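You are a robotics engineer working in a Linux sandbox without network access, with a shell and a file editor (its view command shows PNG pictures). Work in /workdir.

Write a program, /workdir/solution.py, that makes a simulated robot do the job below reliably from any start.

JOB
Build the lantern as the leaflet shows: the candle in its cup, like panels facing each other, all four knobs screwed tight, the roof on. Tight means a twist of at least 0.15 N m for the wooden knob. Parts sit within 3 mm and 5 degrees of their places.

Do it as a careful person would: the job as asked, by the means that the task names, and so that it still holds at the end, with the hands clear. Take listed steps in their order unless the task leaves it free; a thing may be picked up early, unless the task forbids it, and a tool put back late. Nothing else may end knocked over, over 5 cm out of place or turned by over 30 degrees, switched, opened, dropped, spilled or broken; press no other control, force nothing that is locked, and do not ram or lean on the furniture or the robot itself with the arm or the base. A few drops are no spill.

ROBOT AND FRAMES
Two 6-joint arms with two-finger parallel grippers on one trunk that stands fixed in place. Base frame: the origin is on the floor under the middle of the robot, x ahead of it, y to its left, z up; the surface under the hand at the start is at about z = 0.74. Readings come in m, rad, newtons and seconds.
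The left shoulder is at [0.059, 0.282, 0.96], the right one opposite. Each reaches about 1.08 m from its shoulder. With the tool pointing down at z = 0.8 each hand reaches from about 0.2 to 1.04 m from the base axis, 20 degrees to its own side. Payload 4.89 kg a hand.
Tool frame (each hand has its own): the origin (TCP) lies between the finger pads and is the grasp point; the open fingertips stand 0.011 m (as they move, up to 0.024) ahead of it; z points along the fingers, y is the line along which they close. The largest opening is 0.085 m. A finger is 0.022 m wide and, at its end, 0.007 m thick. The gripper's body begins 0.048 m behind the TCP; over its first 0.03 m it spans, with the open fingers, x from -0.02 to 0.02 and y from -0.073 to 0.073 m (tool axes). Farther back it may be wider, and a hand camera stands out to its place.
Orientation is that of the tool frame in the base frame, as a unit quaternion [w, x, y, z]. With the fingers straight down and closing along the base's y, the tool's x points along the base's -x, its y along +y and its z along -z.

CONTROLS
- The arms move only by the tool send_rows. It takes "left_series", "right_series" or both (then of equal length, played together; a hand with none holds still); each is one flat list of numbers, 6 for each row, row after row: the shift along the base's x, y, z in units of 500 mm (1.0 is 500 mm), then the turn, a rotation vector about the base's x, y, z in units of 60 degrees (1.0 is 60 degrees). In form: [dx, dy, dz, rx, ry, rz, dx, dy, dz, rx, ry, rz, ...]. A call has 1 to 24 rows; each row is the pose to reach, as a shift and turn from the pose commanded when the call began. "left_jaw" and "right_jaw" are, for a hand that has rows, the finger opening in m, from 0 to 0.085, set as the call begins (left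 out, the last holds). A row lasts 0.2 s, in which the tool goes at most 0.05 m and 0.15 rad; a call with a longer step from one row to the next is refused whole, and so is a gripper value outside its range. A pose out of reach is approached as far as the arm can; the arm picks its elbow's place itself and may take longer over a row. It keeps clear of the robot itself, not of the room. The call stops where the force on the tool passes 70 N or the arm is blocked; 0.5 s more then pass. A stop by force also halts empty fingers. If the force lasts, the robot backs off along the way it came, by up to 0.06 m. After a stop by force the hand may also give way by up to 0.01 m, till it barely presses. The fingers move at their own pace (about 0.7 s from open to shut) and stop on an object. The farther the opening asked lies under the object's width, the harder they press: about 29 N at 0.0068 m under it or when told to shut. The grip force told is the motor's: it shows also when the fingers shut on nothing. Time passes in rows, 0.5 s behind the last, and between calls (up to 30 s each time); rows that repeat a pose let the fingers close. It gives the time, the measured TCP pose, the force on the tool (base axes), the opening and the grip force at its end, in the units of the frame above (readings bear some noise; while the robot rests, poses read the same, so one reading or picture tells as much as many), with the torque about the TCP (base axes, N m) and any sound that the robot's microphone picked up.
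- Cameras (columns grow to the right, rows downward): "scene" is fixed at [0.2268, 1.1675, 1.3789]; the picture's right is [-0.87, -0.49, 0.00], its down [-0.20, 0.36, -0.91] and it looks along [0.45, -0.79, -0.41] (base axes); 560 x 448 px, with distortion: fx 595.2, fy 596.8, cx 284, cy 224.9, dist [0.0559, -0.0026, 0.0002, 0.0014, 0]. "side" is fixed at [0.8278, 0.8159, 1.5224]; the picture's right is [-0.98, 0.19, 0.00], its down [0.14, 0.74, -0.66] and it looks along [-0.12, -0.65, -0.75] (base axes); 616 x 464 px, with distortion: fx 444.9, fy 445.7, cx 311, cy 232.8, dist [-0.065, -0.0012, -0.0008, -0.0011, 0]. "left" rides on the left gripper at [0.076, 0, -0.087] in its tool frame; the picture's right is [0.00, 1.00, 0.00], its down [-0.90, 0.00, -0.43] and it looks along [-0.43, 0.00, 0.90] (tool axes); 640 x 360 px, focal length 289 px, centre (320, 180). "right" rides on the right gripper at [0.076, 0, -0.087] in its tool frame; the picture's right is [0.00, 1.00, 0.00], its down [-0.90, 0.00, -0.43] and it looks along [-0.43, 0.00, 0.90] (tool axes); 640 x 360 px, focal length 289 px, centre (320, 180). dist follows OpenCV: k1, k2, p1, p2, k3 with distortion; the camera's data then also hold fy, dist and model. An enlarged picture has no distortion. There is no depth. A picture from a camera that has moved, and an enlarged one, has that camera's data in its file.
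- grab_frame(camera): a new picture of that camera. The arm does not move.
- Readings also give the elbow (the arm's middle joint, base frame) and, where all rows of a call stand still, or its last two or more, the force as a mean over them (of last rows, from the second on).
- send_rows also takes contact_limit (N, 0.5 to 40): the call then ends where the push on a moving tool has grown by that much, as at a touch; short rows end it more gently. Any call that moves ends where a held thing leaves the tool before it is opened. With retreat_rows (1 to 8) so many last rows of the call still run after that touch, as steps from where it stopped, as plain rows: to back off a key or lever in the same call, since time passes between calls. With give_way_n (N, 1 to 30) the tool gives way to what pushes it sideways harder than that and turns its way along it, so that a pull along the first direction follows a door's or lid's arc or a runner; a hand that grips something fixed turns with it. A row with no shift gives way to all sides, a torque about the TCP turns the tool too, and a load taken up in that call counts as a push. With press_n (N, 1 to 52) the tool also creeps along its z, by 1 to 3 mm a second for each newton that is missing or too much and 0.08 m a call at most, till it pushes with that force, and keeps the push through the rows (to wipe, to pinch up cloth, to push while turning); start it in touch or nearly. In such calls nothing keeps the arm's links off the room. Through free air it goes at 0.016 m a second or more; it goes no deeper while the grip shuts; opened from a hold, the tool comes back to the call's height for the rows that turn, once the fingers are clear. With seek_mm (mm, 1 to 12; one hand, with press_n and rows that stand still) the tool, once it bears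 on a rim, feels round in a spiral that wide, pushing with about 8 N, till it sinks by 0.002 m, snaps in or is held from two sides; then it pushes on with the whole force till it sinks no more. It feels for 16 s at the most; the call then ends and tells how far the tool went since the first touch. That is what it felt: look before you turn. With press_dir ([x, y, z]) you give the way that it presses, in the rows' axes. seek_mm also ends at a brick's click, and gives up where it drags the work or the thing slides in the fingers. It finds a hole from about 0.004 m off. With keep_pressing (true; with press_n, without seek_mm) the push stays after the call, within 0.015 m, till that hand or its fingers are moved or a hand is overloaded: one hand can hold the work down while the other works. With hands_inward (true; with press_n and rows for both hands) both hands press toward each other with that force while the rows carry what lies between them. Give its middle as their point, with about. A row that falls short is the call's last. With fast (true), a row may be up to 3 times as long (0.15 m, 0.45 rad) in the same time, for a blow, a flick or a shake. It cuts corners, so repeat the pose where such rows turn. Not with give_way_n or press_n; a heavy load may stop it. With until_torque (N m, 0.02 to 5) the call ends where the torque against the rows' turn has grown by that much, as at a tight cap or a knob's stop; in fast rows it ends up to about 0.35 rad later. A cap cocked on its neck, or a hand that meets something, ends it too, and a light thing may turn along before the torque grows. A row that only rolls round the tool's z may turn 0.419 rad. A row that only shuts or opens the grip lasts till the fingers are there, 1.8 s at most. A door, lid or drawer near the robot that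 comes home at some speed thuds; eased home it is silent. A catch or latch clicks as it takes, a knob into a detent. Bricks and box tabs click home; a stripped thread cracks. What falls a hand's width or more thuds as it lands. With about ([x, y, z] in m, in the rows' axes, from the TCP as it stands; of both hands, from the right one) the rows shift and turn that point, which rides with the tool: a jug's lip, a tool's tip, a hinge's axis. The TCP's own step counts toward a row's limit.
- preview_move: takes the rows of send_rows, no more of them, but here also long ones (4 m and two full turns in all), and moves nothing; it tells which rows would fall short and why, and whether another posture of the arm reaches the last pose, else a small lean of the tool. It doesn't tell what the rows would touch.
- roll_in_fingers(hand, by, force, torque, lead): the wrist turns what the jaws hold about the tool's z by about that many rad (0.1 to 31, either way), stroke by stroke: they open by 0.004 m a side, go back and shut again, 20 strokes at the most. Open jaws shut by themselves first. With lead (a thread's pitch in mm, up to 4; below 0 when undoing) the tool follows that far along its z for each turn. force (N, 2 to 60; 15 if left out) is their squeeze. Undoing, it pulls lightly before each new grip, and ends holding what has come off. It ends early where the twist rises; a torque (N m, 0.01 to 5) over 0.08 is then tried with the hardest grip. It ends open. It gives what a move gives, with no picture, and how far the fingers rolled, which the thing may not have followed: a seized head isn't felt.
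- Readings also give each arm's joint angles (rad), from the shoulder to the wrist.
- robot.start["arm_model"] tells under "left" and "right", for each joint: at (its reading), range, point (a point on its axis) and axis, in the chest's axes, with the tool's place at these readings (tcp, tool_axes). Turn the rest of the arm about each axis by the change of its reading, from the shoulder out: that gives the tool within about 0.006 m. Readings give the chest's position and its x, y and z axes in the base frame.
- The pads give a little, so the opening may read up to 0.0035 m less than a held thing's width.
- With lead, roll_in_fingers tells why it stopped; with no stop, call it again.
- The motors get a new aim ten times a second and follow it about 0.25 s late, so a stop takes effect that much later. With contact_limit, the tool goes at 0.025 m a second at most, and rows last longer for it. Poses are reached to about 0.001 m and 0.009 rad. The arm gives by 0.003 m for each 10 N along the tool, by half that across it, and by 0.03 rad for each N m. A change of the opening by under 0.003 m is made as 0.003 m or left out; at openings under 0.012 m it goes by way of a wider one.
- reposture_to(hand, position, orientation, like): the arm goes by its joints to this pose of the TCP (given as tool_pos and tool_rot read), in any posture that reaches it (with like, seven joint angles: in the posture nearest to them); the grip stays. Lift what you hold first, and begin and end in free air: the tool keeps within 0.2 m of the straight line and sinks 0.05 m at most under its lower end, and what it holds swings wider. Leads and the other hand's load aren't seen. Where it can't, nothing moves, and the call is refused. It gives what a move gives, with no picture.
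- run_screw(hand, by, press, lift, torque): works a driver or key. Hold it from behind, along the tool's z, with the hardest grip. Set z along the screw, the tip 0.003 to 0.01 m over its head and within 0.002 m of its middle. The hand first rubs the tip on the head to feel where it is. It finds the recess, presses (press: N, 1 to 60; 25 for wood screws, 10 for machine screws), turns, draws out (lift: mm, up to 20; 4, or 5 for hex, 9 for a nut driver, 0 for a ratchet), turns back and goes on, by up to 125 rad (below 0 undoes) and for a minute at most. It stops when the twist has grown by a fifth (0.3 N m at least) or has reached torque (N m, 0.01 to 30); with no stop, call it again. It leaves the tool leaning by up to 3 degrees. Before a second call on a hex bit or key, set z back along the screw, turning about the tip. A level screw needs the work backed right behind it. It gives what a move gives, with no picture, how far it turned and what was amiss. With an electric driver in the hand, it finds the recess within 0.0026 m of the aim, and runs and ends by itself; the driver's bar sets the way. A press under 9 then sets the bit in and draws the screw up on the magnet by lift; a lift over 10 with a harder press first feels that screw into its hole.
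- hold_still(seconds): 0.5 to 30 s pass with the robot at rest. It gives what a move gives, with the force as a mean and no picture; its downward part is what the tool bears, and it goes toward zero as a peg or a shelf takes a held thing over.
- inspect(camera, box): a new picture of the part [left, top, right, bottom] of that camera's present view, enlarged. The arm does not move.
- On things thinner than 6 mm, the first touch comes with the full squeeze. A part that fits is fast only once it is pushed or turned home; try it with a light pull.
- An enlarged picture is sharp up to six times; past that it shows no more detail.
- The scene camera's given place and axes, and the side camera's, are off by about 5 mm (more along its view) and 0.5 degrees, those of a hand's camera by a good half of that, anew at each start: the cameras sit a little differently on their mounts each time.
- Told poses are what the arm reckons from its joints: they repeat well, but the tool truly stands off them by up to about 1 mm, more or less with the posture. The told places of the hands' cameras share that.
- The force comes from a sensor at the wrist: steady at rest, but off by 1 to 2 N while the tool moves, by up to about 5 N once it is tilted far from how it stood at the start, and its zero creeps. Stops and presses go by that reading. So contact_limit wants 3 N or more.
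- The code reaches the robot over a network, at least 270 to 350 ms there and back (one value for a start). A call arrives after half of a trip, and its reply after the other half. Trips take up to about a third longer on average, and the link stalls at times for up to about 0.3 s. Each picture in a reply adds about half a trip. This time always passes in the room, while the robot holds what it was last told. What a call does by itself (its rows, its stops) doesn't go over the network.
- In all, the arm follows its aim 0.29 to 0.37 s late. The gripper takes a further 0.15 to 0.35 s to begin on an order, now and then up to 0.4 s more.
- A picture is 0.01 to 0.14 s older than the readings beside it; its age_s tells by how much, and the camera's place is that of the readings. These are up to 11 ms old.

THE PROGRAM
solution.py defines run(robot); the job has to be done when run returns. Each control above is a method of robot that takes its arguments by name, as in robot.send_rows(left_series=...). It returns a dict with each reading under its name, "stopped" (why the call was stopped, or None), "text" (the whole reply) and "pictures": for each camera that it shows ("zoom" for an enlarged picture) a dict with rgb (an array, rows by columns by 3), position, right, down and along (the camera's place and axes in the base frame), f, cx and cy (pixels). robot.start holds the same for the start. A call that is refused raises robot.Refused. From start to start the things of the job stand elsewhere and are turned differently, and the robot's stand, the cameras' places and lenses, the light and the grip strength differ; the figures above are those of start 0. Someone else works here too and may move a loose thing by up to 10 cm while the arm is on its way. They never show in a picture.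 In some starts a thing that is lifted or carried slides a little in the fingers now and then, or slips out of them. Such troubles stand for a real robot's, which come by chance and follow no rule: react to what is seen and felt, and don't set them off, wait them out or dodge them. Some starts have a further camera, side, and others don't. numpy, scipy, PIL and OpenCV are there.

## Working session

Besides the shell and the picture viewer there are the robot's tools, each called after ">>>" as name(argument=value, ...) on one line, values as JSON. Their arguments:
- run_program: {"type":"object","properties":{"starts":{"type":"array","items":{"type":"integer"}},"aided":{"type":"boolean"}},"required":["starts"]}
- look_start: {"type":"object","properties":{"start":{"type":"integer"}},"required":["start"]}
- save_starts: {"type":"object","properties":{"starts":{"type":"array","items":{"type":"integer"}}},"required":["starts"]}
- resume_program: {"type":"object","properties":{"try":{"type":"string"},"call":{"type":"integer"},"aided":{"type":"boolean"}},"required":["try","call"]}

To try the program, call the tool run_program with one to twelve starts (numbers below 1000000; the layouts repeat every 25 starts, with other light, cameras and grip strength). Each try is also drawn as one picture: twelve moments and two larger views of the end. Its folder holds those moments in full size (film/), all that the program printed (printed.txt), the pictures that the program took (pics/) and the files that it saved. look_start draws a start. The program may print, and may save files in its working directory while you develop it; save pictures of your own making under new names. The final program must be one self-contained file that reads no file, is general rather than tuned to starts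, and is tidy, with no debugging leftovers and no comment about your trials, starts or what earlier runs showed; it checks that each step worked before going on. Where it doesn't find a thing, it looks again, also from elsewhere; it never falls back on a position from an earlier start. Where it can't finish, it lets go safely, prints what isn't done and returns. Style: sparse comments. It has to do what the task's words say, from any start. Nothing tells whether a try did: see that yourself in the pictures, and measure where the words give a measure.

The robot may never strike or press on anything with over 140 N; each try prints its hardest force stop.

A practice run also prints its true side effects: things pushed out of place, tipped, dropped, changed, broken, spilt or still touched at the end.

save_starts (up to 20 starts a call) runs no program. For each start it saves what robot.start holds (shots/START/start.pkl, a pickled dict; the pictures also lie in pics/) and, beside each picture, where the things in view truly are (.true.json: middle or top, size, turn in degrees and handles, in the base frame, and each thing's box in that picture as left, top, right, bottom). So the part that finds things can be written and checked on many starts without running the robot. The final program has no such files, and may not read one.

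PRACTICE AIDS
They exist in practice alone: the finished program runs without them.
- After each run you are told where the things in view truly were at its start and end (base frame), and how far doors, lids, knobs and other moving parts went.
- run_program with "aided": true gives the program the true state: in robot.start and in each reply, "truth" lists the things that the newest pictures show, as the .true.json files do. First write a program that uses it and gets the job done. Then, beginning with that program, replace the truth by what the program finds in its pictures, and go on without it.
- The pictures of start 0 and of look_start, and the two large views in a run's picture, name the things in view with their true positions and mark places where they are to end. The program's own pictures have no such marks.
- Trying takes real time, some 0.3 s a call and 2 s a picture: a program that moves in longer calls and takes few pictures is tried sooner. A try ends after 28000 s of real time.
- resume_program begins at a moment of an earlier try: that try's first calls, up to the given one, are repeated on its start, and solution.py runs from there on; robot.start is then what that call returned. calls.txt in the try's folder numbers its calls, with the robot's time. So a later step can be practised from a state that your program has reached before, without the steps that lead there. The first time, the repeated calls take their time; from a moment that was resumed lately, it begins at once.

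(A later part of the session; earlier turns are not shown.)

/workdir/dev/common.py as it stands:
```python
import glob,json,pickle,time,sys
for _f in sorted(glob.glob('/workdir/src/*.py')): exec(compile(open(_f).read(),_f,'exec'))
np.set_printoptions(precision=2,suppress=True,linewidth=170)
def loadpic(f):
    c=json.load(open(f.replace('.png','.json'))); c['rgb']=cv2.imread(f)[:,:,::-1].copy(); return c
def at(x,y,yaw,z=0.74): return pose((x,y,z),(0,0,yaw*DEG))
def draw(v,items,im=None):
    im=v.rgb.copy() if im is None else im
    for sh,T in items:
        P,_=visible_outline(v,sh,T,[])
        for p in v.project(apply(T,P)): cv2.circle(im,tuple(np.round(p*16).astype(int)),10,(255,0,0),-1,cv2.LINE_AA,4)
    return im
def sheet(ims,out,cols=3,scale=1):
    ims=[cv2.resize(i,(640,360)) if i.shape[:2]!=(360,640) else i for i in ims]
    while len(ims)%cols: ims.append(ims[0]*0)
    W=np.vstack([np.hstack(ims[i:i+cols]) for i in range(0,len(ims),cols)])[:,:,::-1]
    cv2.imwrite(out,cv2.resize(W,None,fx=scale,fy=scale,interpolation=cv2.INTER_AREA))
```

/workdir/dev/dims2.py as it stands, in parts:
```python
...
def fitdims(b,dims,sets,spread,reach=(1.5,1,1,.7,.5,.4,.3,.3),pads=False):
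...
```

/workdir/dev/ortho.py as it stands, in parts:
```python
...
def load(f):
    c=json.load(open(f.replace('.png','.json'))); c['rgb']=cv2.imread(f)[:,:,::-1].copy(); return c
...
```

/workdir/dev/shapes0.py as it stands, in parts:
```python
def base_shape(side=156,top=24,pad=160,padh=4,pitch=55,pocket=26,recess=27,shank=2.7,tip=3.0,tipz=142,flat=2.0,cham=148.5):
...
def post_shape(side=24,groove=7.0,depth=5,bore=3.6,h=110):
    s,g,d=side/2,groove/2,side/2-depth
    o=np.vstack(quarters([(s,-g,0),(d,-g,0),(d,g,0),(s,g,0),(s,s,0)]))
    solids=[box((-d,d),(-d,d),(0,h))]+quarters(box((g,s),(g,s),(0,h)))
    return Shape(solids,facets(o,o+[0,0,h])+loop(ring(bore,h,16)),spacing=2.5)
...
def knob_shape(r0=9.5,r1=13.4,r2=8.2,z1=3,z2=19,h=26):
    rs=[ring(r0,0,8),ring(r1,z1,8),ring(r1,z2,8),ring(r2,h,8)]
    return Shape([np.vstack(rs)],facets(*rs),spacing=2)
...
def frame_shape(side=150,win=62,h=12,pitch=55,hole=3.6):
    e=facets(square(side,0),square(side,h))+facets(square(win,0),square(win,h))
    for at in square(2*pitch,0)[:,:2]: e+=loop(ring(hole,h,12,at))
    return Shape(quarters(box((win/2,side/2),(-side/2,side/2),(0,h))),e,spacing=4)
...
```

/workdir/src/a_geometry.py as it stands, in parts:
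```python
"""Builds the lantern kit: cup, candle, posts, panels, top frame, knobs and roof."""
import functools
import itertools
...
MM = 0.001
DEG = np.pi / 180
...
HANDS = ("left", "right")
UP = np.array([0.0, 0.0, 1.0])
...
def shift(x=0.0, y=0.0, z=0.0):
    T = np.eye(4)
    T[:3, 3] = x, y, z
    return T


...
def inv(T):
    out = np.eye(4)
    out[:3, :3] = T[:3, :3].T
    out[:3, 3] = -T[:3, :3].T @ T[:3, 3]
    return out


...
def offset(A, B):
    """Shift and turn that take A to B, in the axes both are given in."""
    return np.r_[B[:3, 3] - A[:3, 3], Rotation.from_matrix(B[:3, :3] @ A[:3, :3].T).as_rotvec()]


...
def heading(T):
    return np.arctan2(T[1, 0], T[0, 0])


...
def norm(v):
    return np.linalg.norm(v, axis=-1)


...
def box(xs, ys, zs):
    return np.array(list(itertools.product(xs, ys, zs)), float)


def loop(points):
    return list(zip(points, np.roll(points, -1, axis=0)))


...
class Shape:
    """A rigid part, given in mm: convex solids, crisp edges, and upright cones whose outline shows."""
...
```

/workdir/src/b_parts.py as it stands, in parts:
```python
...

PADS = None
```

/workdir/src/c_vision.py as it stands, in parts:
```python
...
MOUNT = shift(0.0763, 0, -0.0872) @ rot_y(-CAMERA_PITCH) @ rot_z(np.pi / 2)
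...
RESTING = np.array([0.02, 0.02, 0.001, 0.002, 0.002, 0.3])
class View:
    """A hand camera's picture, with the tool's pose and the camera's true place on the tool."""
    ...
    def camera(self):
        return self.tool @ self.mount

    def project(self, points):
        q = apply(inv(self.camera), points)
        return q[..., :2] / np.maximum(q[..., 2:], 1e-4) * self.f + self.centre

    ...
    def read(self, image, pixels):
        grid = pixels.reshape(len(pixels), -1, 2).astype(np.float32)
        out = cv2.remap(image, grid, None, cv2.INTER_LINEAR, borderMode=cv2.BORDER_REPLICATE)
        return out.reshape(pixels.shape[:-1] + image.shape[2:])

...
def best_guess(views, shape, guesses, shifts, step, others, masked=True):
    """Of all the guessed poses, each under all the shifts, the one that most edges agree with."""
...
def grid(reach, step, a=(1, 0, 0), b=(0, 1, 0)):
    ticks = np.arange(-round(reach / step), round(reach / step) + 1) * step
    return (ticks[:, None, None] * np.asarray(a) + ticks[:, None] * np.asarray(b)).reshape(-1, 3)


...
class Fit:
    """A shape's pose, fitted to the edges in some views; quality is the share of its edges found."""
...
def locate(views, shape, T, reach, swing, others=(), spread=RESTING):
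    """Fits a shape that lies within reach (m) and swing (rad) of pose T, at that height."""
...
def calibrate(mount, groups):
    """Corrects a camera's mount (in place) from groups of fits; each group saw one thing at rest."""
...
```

View /workdir/m1.png

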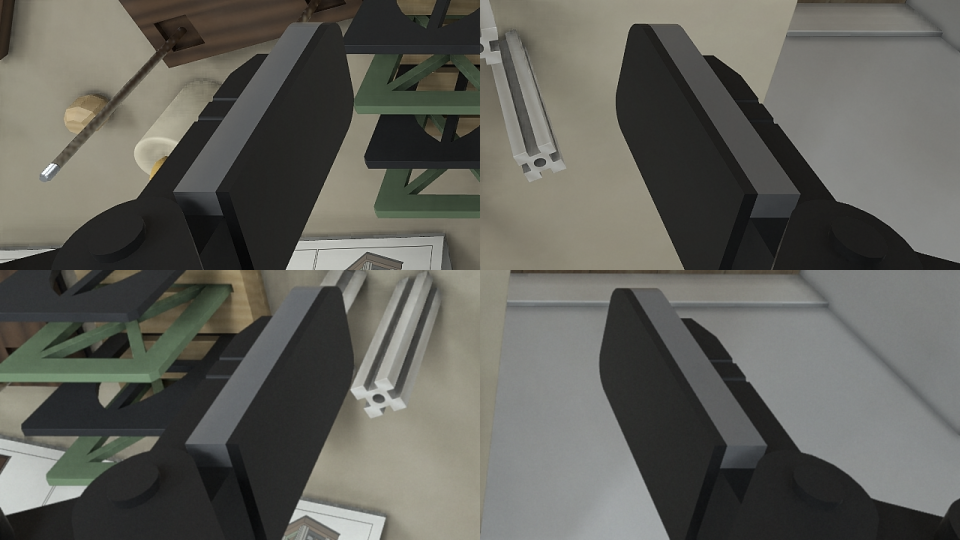

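```bash
cd /workdir && python3 - <<'E'
p='/workdir/src/b_parts.py'; s=open(p).read()
s=s.replace('PADS = None\n','''def make_pads():
    """The edges of the wide open finger pads that the hand's own camera sees."""
    a = np.linspace(0, np.pi / 2, 4)
    corner = np.c_[6.4 + 4.55 * np.cos(a), 0 * a, 5.45 + 4.55 * np.sin(a)]
    rim = np.vstack([(10.95, 0, -27.5), corner, corner[::-1] * [-1, 1, 1], (-10.95, 0, -14)])
    edges = []
    for side in (1, -1):
        face, inner, outer = (rim + [0, side * y, 0] for y in (42.92, 44.64, 49.72))
        edges += loop(face)[4:9] + [inner[:2], outer[:2], (inner[0], outer[0]), (inner[2], outer[2])]
    return Shape([box((-20, 20), (-20, 20), (-200, -160))], edges, spacing=1.2)


PADS = make_pads()
''')
open(p,'w').write(s)
p='/workdir/src/c_vision.py'; s=open(p).read()
s=s.replace('''    def project(self, points):''','''    def in_tool(self):
        """The same picture, with the tool's frame for the world."""
        view = copy.copy(self)
        view.tool = np.eye(4)
        return view

    def project(self, points):''',1)
s+='''

def fit_pads(views):
    """Finds the open pads in the hand's own pictures, as a group for calibrate."""
    views = [v.in_tool() for v in views]
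    T = np.eye(4)
    for reach, step in ((12 * MM, 1.2 * MM), (2 * MM, 0.4 * MM)):
        shifts = (grid(reach, step) + grid(reach, step, UP, (0, 0, 0))[::2 * round(reach / step) + 1, None]).reshape(-1, 3)
        T = best_guess(views, PADS, [T], shifts, step, [], masked=False)
    fit = Fit(views, PADS, T, np.array([2 * MM] * 3 + [0.3 * DEG] * 3), reach=0.8 * MM)
    return [fit], np.eye(4), np.array([0.1 * MM] * 3 + [0.002] * 3)
'''
open(p,'w').write(s)
p='/workdir/src/a_geometry.py'; s=open(p).read()
s=s.replace("import functools","import copy\nimport functools"); open(p,'w').write(s)
E
cat > dev/cal2.py <<'E'
exec(open('dev/dims2.py').read().split("if __name__")[0])
M=pickle.load(open('dev/mounts.pkl','rb')); fr=[]
SH={'corner post':post_shape(groove=7.2,bore=3.65),'top frame':frame_shape(win=64)}
def pm(m): 
    return (np.r_[(m@inv(MOUNT))[:3,3],offset(MOUNT,m)[3:]]*1000)
for st in (4,6,16,19):
    data,truth=pickle.load(open(f'runs/006_start{st}/data.pkl','rb'))
    for h in HANDS:
        mount=MOUNT.copy(); t0=time.time()
        g=fit_pads([View(d[2],mount,d[3]) for d in data if d[1]==h and d[0]=='finger']); calibrate(mount,[g])
        print(st,h,'q',round(g[0][0].quality,2),'pads',pm(mount),round(time.time()-t0,1))
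        items=[d for d in data if d[1]==h and d[0].startswith('cal')]
        w=items[0][0].split(); sh=SH[' '.join(w[1:3])]; T=at(*map(float,w[3:]))
        views=[View(d[2],mount,d[3]) for d in items]
        fits=[locate([v],sh,T,0.005,2*DEG) for v in views]
        for sel in ([1,3,6],range(len(fits))):
            calibrate(mount,[g,([fits[i] for i in sel],T,RESTING)]); print('        +views',len(sel),pm(mount),np.round([f.quality for f in fits],2))
        if h=='left': print('        only views',pm(M[st,h]))
        else: fr.append((views,fits[0].pose))
fitdims(frame_shape,['side','win','pitch','hole','h'],fr,RESTING)
E
python3 dev/cal2.py
```

```text
4 left q 0.97 pads [-1.77 -0.83  4.31  2.3  -1.92 -0.92] 0.2
        +views 3 [-1.8  -0.87  4.27  3.86 -1.85 -0.66] [0.78 0.77 0.82 0.78 0.82 0.87 0.56 0.84]
        +views 8 [-1.75 -0.82  4.29  3.53 -2.37  1.97] [0.78 0.77 0.82 0.78 0.82 0.87 0.56 0.84]
        only views [-1.7  -0.83  4.2   3.5  -2.68  2.34]
4 right q 0.91 pads [-0.35  0.7  -3.66 -3.4  -0.68 -0.48] 0.2
        +views 3 [-0.34  0.69 -3.63 -3.25 -1.69 -0.48] [0.46 0.45 0.55 0.48 0.48 0.47 0.49 0.43]
        +views 8 [-0.34  0.67 -3.56 -3.12 -2.04 -0.55] [0.46 0.45 0.55 0.48 0.48 0.47 0.49 0.43]
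6 left q 0.92 pads [-0.14  0.51  0.21 -2.39 -0.23 -4.88] 0.1
        +views 3 [-0.15  0.47  0.18 -3.5  -0.22 -7.17] [0.57 0.78 0.78 0.75 0.79 0.75 0.76 0.76]
        +views 8 [-0.14  0.45  0.17 -4.   -0.29 -6.1 ] [0.57 0.78 0.78 0.75 0.79 0.75 0.76 0.76]
        only views [-0.13  0.41  0.04 -4.24 -0.48 -6.16]
6 right q 0.96 pads [ 2.44 -0.67 -1.6   1.6  -1.74  4.01] 0.2
        +views 3 [ 2.42 -0.68 -1.6   2.38 -3.21  4.4 ] [0.48 0.52 0.56 0.56 0.53 0.59 0.53 0.54]
        +views 8 [ 2.4  -0.62 -1.58  1.85 -3.07  4.93] [0.48 0.52 0.56 0.56 0.53 0.59 0.53 0.54]
16 left q 0.95 pads [-0.23 -0.98 -7.15 -3.44  0.44  0.49] 0.1
        +views 3 [-0.23 -0.97 -7.15 -5.14  1.26 -0.48] [0.78 0.71 0.83 0.82 0.83 0.76 0.77 0.77]
        +views 8 [-0.21 -0.96 -7.13 -4.97  1.49 -0.46] [0.78 0.71 0.83 0.82 0.83 0.76 0.77 0.77]
        only views [-0.32 -0.94 -6.74 -4.85  1.7   1.41]
16 right q 0.95 pads [-0.06 -0.8   0.7  -0.93  1.61 -2.03] 0.2
        +views 3 [-0.05 -0.78  0.72 -2.31  1.27 -2.63] [0.51 0.53 0.58 0.54 0.5  0.56 0.53 0.47]
        +views 8 [-0.1  -0.84  0.73 -1.59  1.39 -3.26] [0.51 0.53 0.58 0.54 0.5  0.56 0.53 0.47]
19 left q 0.39 pads [-0.06 -6.24 -4.58  0.04 -1.05  3.72] 0.1
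        +views 3 [ -0.27  -5.85  -4.36 -11.62  -2.85  -1.45] [0.76 0.64 0.71 0.48 0.64 0.79 0.71 0.76]
        +views 8 [-0.46 -4.86 -3.51 -8.97 -8.73 11.8 ] [0.76 0.64 0.71 0.48 0.64 0.79 0.71 0.76]
        only views [-3.55 -3.52  0.62  0.39  0.05 -1.06]
19 right q 0.86 pads [ 2.45  1.76 -7.15 -0.58 -3.   -2.02] 0.2
        +views 3 [ 2.43  1.74 -7.13 -1.65 -4.06 -2.88] [0.47 0.54 0.47 0.5  0.47 0.49 0.51 0.41]
        +views 8 [ 2.35  1.75 -7.09 -1.91 -4.34 -2.78] [0.47 0.54 0.47 0.5  0.47 0.49 0.51 0.41]
frame_shape side=150.17±0.02 win=60.79±0.05 pitch=54.20±0.02 hole=3.82±0.02 h=11.62±0.08 q 0.58
```

```bash
cd /workdir && python3 - <<'E'
p='/workdir/src/c_vision.py'; s=open(p).read()
a=s.index('def fit_pads')
s=s[:a]+'''def fit_pads(views):
    """Finds the open pads in the hand's own pictures, as a group for calibrate."""
    views = [v.in_tool() for v in views]
    spread = np.array([3 * MM] * 3 + [0.3 * DEG] * 3)
    guesses = [best_guess(views, PADS, [shift(z=z)], grid(13 * MM, 0.6 * MM), 0.6 * MM, [], masked=False)
               for z in np.arange(-12, 13, 1.5) * MM]
    best = max((Fit(views, PADS, T, spread, reach=0.8 * MM) for T in guesses), key=lambda fit: fit.quality)
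    return [Fit(views, PADS, best.pose, spread, reach=0.6 * MM)], np.eye(4), np.array([0.1 * MM] * 3 + [0.002] * 3)
'''
open(p,'w').write(s)
E
sed -i 's/frame_shape(win=64)/frame_shape(win=60,pitch=54,hole=3.8)/; s/^fitdims(frame_shape/frame_shape.__defaults__=(150,60,12,54,3.8); fitdims(frame_shape/' dev/cal2.py; python3 dev/cal2.py | tail -9
cat > dev/dims3.py <<'E'
exec(open('dev/dims2.py').read().split("if __name__")[0])
mt={h:MOUNT.copy() for h in HANDS}
V=lambda h,*ns:[View(loadpic(glob.glob(f'runs/004_start0/pics/{n:03d}_*.png')[0] if n else f'runs/004_start0/pics/000_{h}.png'),mt[h],0.085) for n in ns]
base_shape.__defaults__=(156,24,160,4,54,25.6,27,2.7,3.0,142,2.0,148.5)
g={'left':fit_pads(V('left',5,17)),'right':fit_pads(V('right',0))}
for h in HANDS: calibrate(mt[h],[g[h]]); print(g[h][0][0].quality)
T=at(.761,.482,-102); gp=([locate([v],post_shape(groove=7.2),T,0.004,2*DEG) for v in V('left',4,8,12,15)],T,RESTING); calibrate(mt['left'],[g['left'],gp])
T=at(.998,-.127,0); gp=([locate([v],frame_shape(win=60,pitch=54),T,0.004,2*DEG) for v in V('right',98,101)],T,RESTING); calibrate(mt['right'],[g['right'],gp])
ims=[]
for b,dims,T,vs in [(base_shape,['side','top','pad','padh','pitch','pocket','recess','shank','tip','tipz','flat'],at(.887,.13,-97),V('left',27,29,30,33,34,36,38,41,42)),
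   (panel_shape,['w','t','c'],at(.762,.315,-90,.746),V('left',20,23)),
   (knob_shape,['r0','r1','r2','z1','z2'],at(.802,-.31,140),V('right',59,65)),(roof_shape,['z0','z1','top','z2','r'],at(.797,-.12,57),V('right',70,75)),
      (cup_shape,['r','ri','h'],at(.637,.151,0),V('right',80,85)),(candle_shape,['r','rt','ht','fl','fz'],at(.747,.188,0),V('right',90,95))]:
    T=locate(vs,b(),T,0.004,2*DEG).pose
    sh,P=fitdims(b,dims,[(vs,T)],RESTING); print('   ',P[0][:3,3]*1000,heading(P[0])/DEG)
    ims+=[draw(v,[(sh,P[0])]) for v in vs[-2:]]
sheet(ims,'m1.png',4,0.75)
E
python3 dev/dims3.py
```

```text
        +views 8 [-0.13 -0.8   0.77 -1.75  1.21 -2.74] [0.61 0.58 0.7  0.69 0.64 0.71 0.63 0.62]
19 left q 0.96 pads [-3.59 -3.62  0.73  1.15 -0.3  -0.4 ] 0.3
        +views 3 [-3.63 -3.61  0.7   0.66  0.2  -1.8 ] [0.85 0.77 0.82 0.68 0.69 0.81 0.73 0.77]
        +views 8 [-3.57 -3.55  0.71  0.25  0.16 -0.46] [0.85 0.77 0.82 0.68 0.69 0.81 0.73 0.77]
        only views [-3.55 -3.52  0.62  0.39  0.05 -1.06]
19 right q 0.87 pads [ 2.45  1.76 -7.16 -0.61 -3.09 -2.05] 0.3
        +views 3 [ 2.43  1.74 -7.12 -1.51 -4.04 -2.85] [0.58 0.61 0.59 0.64 0.6  0.63 0.63 0.53]
        +views 8 [ 2.34  1.76 -7.07 -1.84 -4.29 -2.54] [0.58 0.61 0.59 0.64 0.6  0.63 0.63 0.53]
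frame_shape side=150.19±0.02 win=59.59±0.05 pitch=54.19±0.02 hole=3.82±0.02 h=11.25±0.08 q 0.58
0.914119254681969
0.8829051986711869
base_shape side=156.18±0.05 top=25.22±0.08 pad=159.46±0.08 padh=5.54±0.18 pitch=54.11±0.01 pocket=25.31±0.05 recess=26.68±0.05 shank=2.78±0.01 tip=3.14±0.04 tipz=142.49±0.10 flat=2.10±0.03 q 0.6
    [887.72 129.98 741.64] -97.6929257016046
panel_shape w=92.68±0.12 t=6.01±0.09 c=2.29±0.21 q 0.58
    [762.4  315.55 747.52] -90.36753174412178
knob_shape r0=10.04±0.19 r1=13.37±0.03 r2=7.59±0.07 z1=3.07±0.14 z2=19.07±0.12 q 0.21
    [ 801.88 -311.63  740.92] 141.7030142146839
roof_shape z0=5.95±0.75 z1=8.96±0.75 top=20.62±0.22 z2=42.64±0.76 r=7.61±0.12 q 0.58
    [ 797.45 -120.87  741.45] 56.78029544172858
cup_shape r=26.14±0.02 ri=23.32±0.03 h=18.34±0.08 q 0.7
    [636.88 150.5  740.04] 0.421586254901206
candle_shape r=21.13±0.04 rt=20.00±0.08 ht=59.13±0.19 fl=3.52±0.56 fz=65.87±1.93 q 0.61
    [746.72 187.68 741.25] -4.92333545987134
```

View /workdir/m1.png

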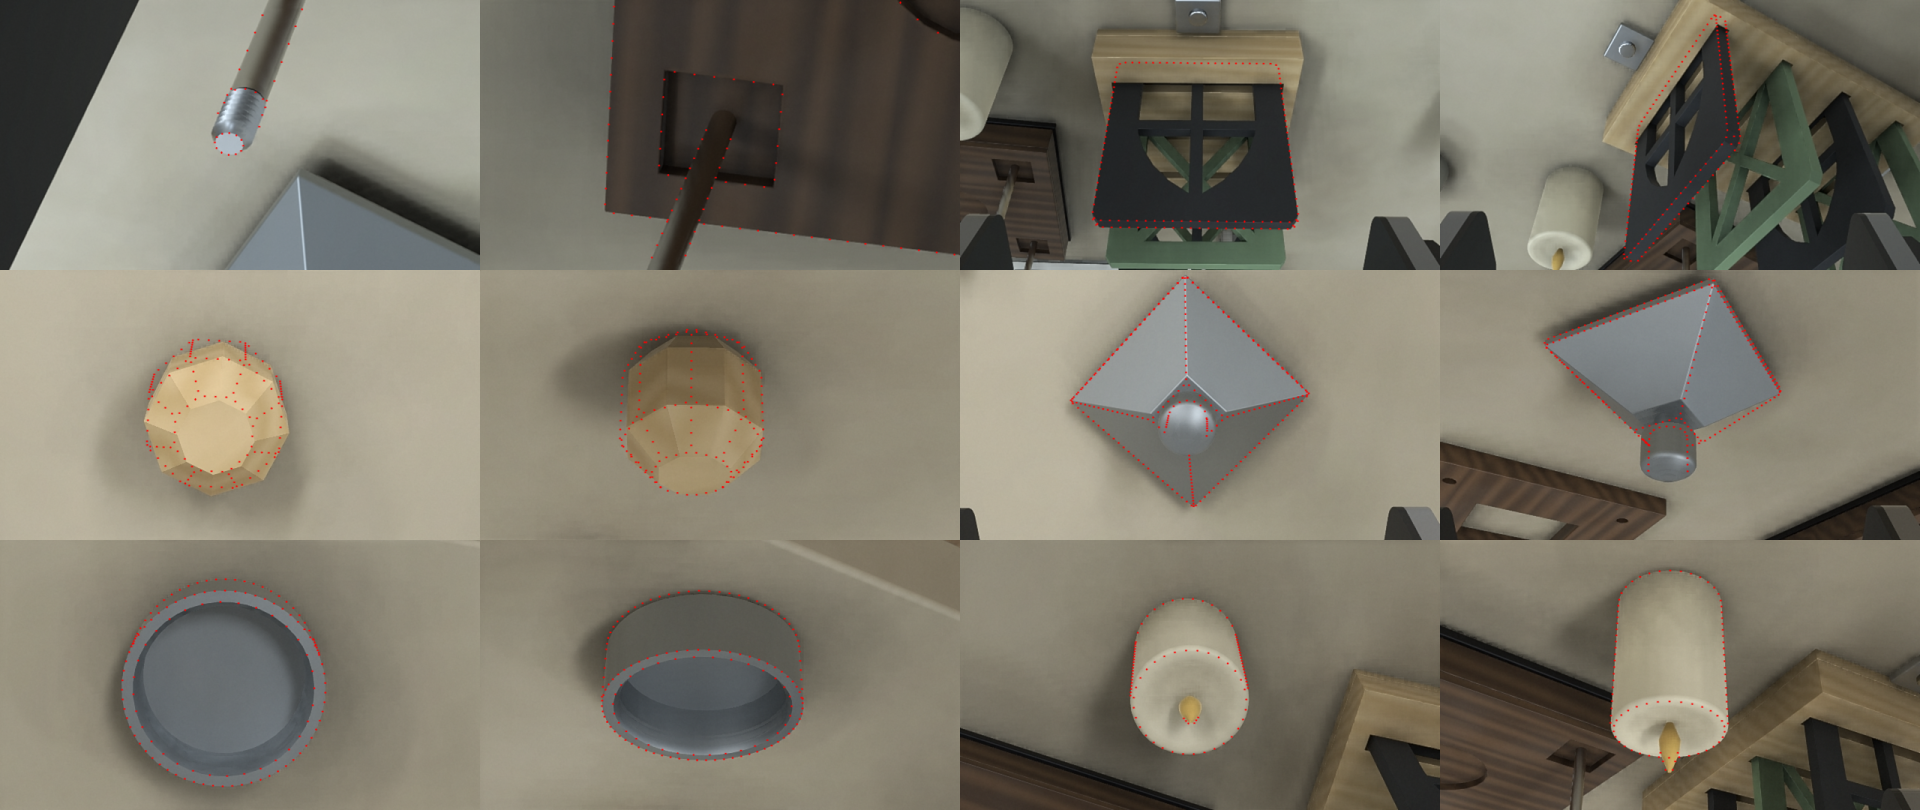

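```bash
cd /workdir && python3 - <<'E'
s=open('dev/dims3.py').read()
a=s.index("for b,dims,T,vs in"); b=s.index("    T=locate(vs")
s=s[:a]+'''roof_shape.__defaults__=(76,5,7,20,39,8,60,58); knob_shape.__defaults__=(9.5,13.5,7.6,3,19,26); frame_shape.__defaults__=(150,61,12,54,3.8)
for b,dims,T,vs in [(knob_shape,['r0','r1','r2','z1','z2'],at(.802,-.31,162.5),V('right',59,65)),(roof_shape,['z0','z1','top','z2','r'],at(.797,-.12,57),V('right',70,75)),(frame_shape,['side','win','pitch','hole','h'],at(.998,-.127,0),V('right',98,101))]:
'''+s[b:].replace(",4,0.75",",3,1")
s+='''
import ortho
def tri(*obs):
    A=np.zeros((3,3));b=np.zeros(3);L=[]
    for n,u,v in obs:
        w=V('left',n)[0]; C=w.camera; d=C[:3,:3]@np.r_[(np.array([u,v])-w.centre)/w.f,1]; d/=norm(d); M=np.eye(3)-np.outer(d,d);A+=M;b+=M@C[:3,3];L.append((M,C[:3,3]))
    x=np.linalg.solve(A,b);return x*1000,[round(1000*norm(M@(x-p)),1) for M,p in L]
def onz(n,u,v,z):
    w=V('left',n)[0]; C=w.camera; d=C[:3,:3]@np.r_[(np.array([u,v])-w.centre)/w.f,1]; return (C[:3,3]+d*(z-C[2,3])/d[2])*1000
print('rack top NL',tri((20,457,78),(23,372,2)),'top NR',tri((20,176,77),(23,218,186)),'foot',onz(20,453,41,.74),onz(20,183,40,.74),'tab',onz(20,288,0,.743),onz(20,347,44,.743))
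print('leaflet low R',tri((47,198,82),(27,168,279),(33,318,322)),'low L',tri((47,483,57),(2,316,303)))
S=[loadpic(f'shots/0/pics/000_{c}.png') for c in('scene','side')]
def tri2(*uv):
    A=np.zeros((3,3));b=np.zeros(3)
    for c,p in zip(S,uv):
        q=cv2.undistortPoints(np.array([[p]],float),np.array([[c['f'],0,c['cx']],[0,c['fy'],c['cy']],[0,0,1]]),np.array(c['dist']))[0,0]
        d=np.array(c['along'])+q[0]*np.array(c['right'])+q[1]*np.array(c['down']);d/=norm(d);M=np.eye(3)-np.outer(d,d);A+=M;b+=M@c['position']
    return np.linalg.solve(A,b)*1000
print('top L',tri2((68,157),(15,283)),'top R',tri2((204,122),(76,113)),'low L',tri2((134,296),(165,352)))
w=V('left',47)[0]; print(w.camera[:3,3],[w.camera[:3,:3]@np.r_[(np.array(p)-w.centre)/w.f,1] for p in((495,266),(213,273))])
'''
open('dev/dims4.py','w').write(s)
E
PYTHONPATH=dev python3 dev/dims4.py
```

```text
Traceback (most recent call last):
  File "/workdir/dev/dims4.py", line 1, in <module>
    exec(open('dev/dims2.py').read().split("if __name__")[0])
    ~~~~^^^^^^^^^^^^^^^^^^^^^^^^^^^^^^^^^^^^^^^^^^^^^^^^^^^^^
  File "<string>", line 1, in <module>
  File "<string>", line 2, in <module>
  File "/workdir/src/a_geometry.py", line 6, in <module>
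    import cv2
ModuleNotFoundError: No module named 'cv2'
```

View /workdir/m1.png

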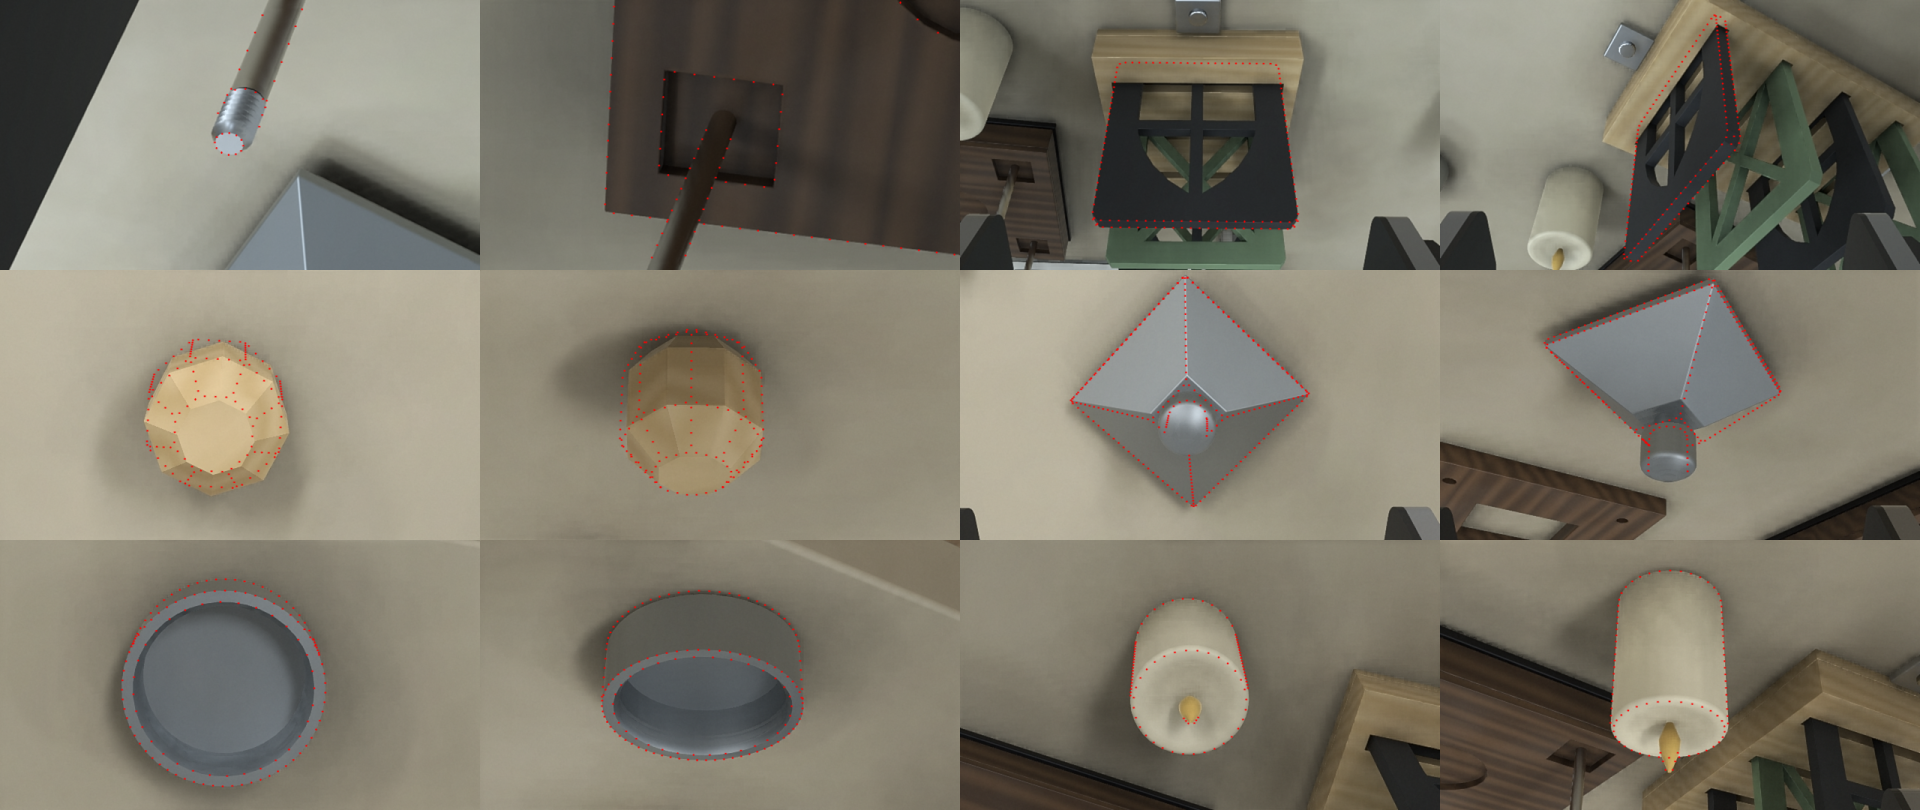

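```bash
cd /workdir && sed -i '/^import ortho/d' dev/dims4.py && python3 dev/dims4.py; python3 - <<'E'
exec(open('dev/common.py').read())
ims=[]
for st in (4,6):
    data,truth=pickle.load(open(f'runs/006_start{st}/data.pkl','rb'))
    ims+=[d[2]['rgb'] for d in data if d[0]=='survey'][:(14 if st==4 else 2)]
sheet(ims,'m2.png',4,0.75)
E
```

```text
0.914119254681969
0.8829051986711869
knob_shape r0=9.15±0.13 r1=13.58±0.02 r2=7.03±0.03 z1=4.43±0.13 z2=18.96±0.07 q 0.44
    [ 802.47 -311.    740.78] 161.94465914182314
roof_shape z0=6.69±0.20 z1=6.94±0.18 top=19.93±0.20 z2=38.08±0.28 r=8.12±0.15 q 0.43
    [ 797.54 -120.82  740.5 ] 56.54957476238111
frame_shape side=150.10±0.12 win=60.71±0.19 pitch=54.15±0.07 hole=3.85±0.06 h=11.48±0.18 q 0.65
    [ 998.08 -127.31  740.79] -0.3645324540686829
rack top NL (array([753.86, 372.81, 753.65]), [np.float64(3.1), np.float64(3.1)]) top NR (array([740.85, 260.07, 763.63]), [np.float64(0.7), np.float64(0.7)]) foot [742.08 373.07 740.  ] [741.75 259.08 740.  ] tab [719.67 304.46 743.  ] [741.35 328.29 743.  ]
leaflet low R (array([1018.29,  -30.01,  739.29]), [np.float64(1.1), np.float64(1.1), np.float64(1.3)]) low L (array([1034.93,  397.09,  748.61]), [np.float64(5.3), np.float64(5.3)])
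top L [1177.08  383.71 1007.21] top R [1175.24  -76.77  980.53] low L [1032.27  385.34  730.92]
[0.74 0.22 1.11] [array([ 1.11,  0.42, -0.25]), array([ 0.94, -0.55, -0.22])]
```

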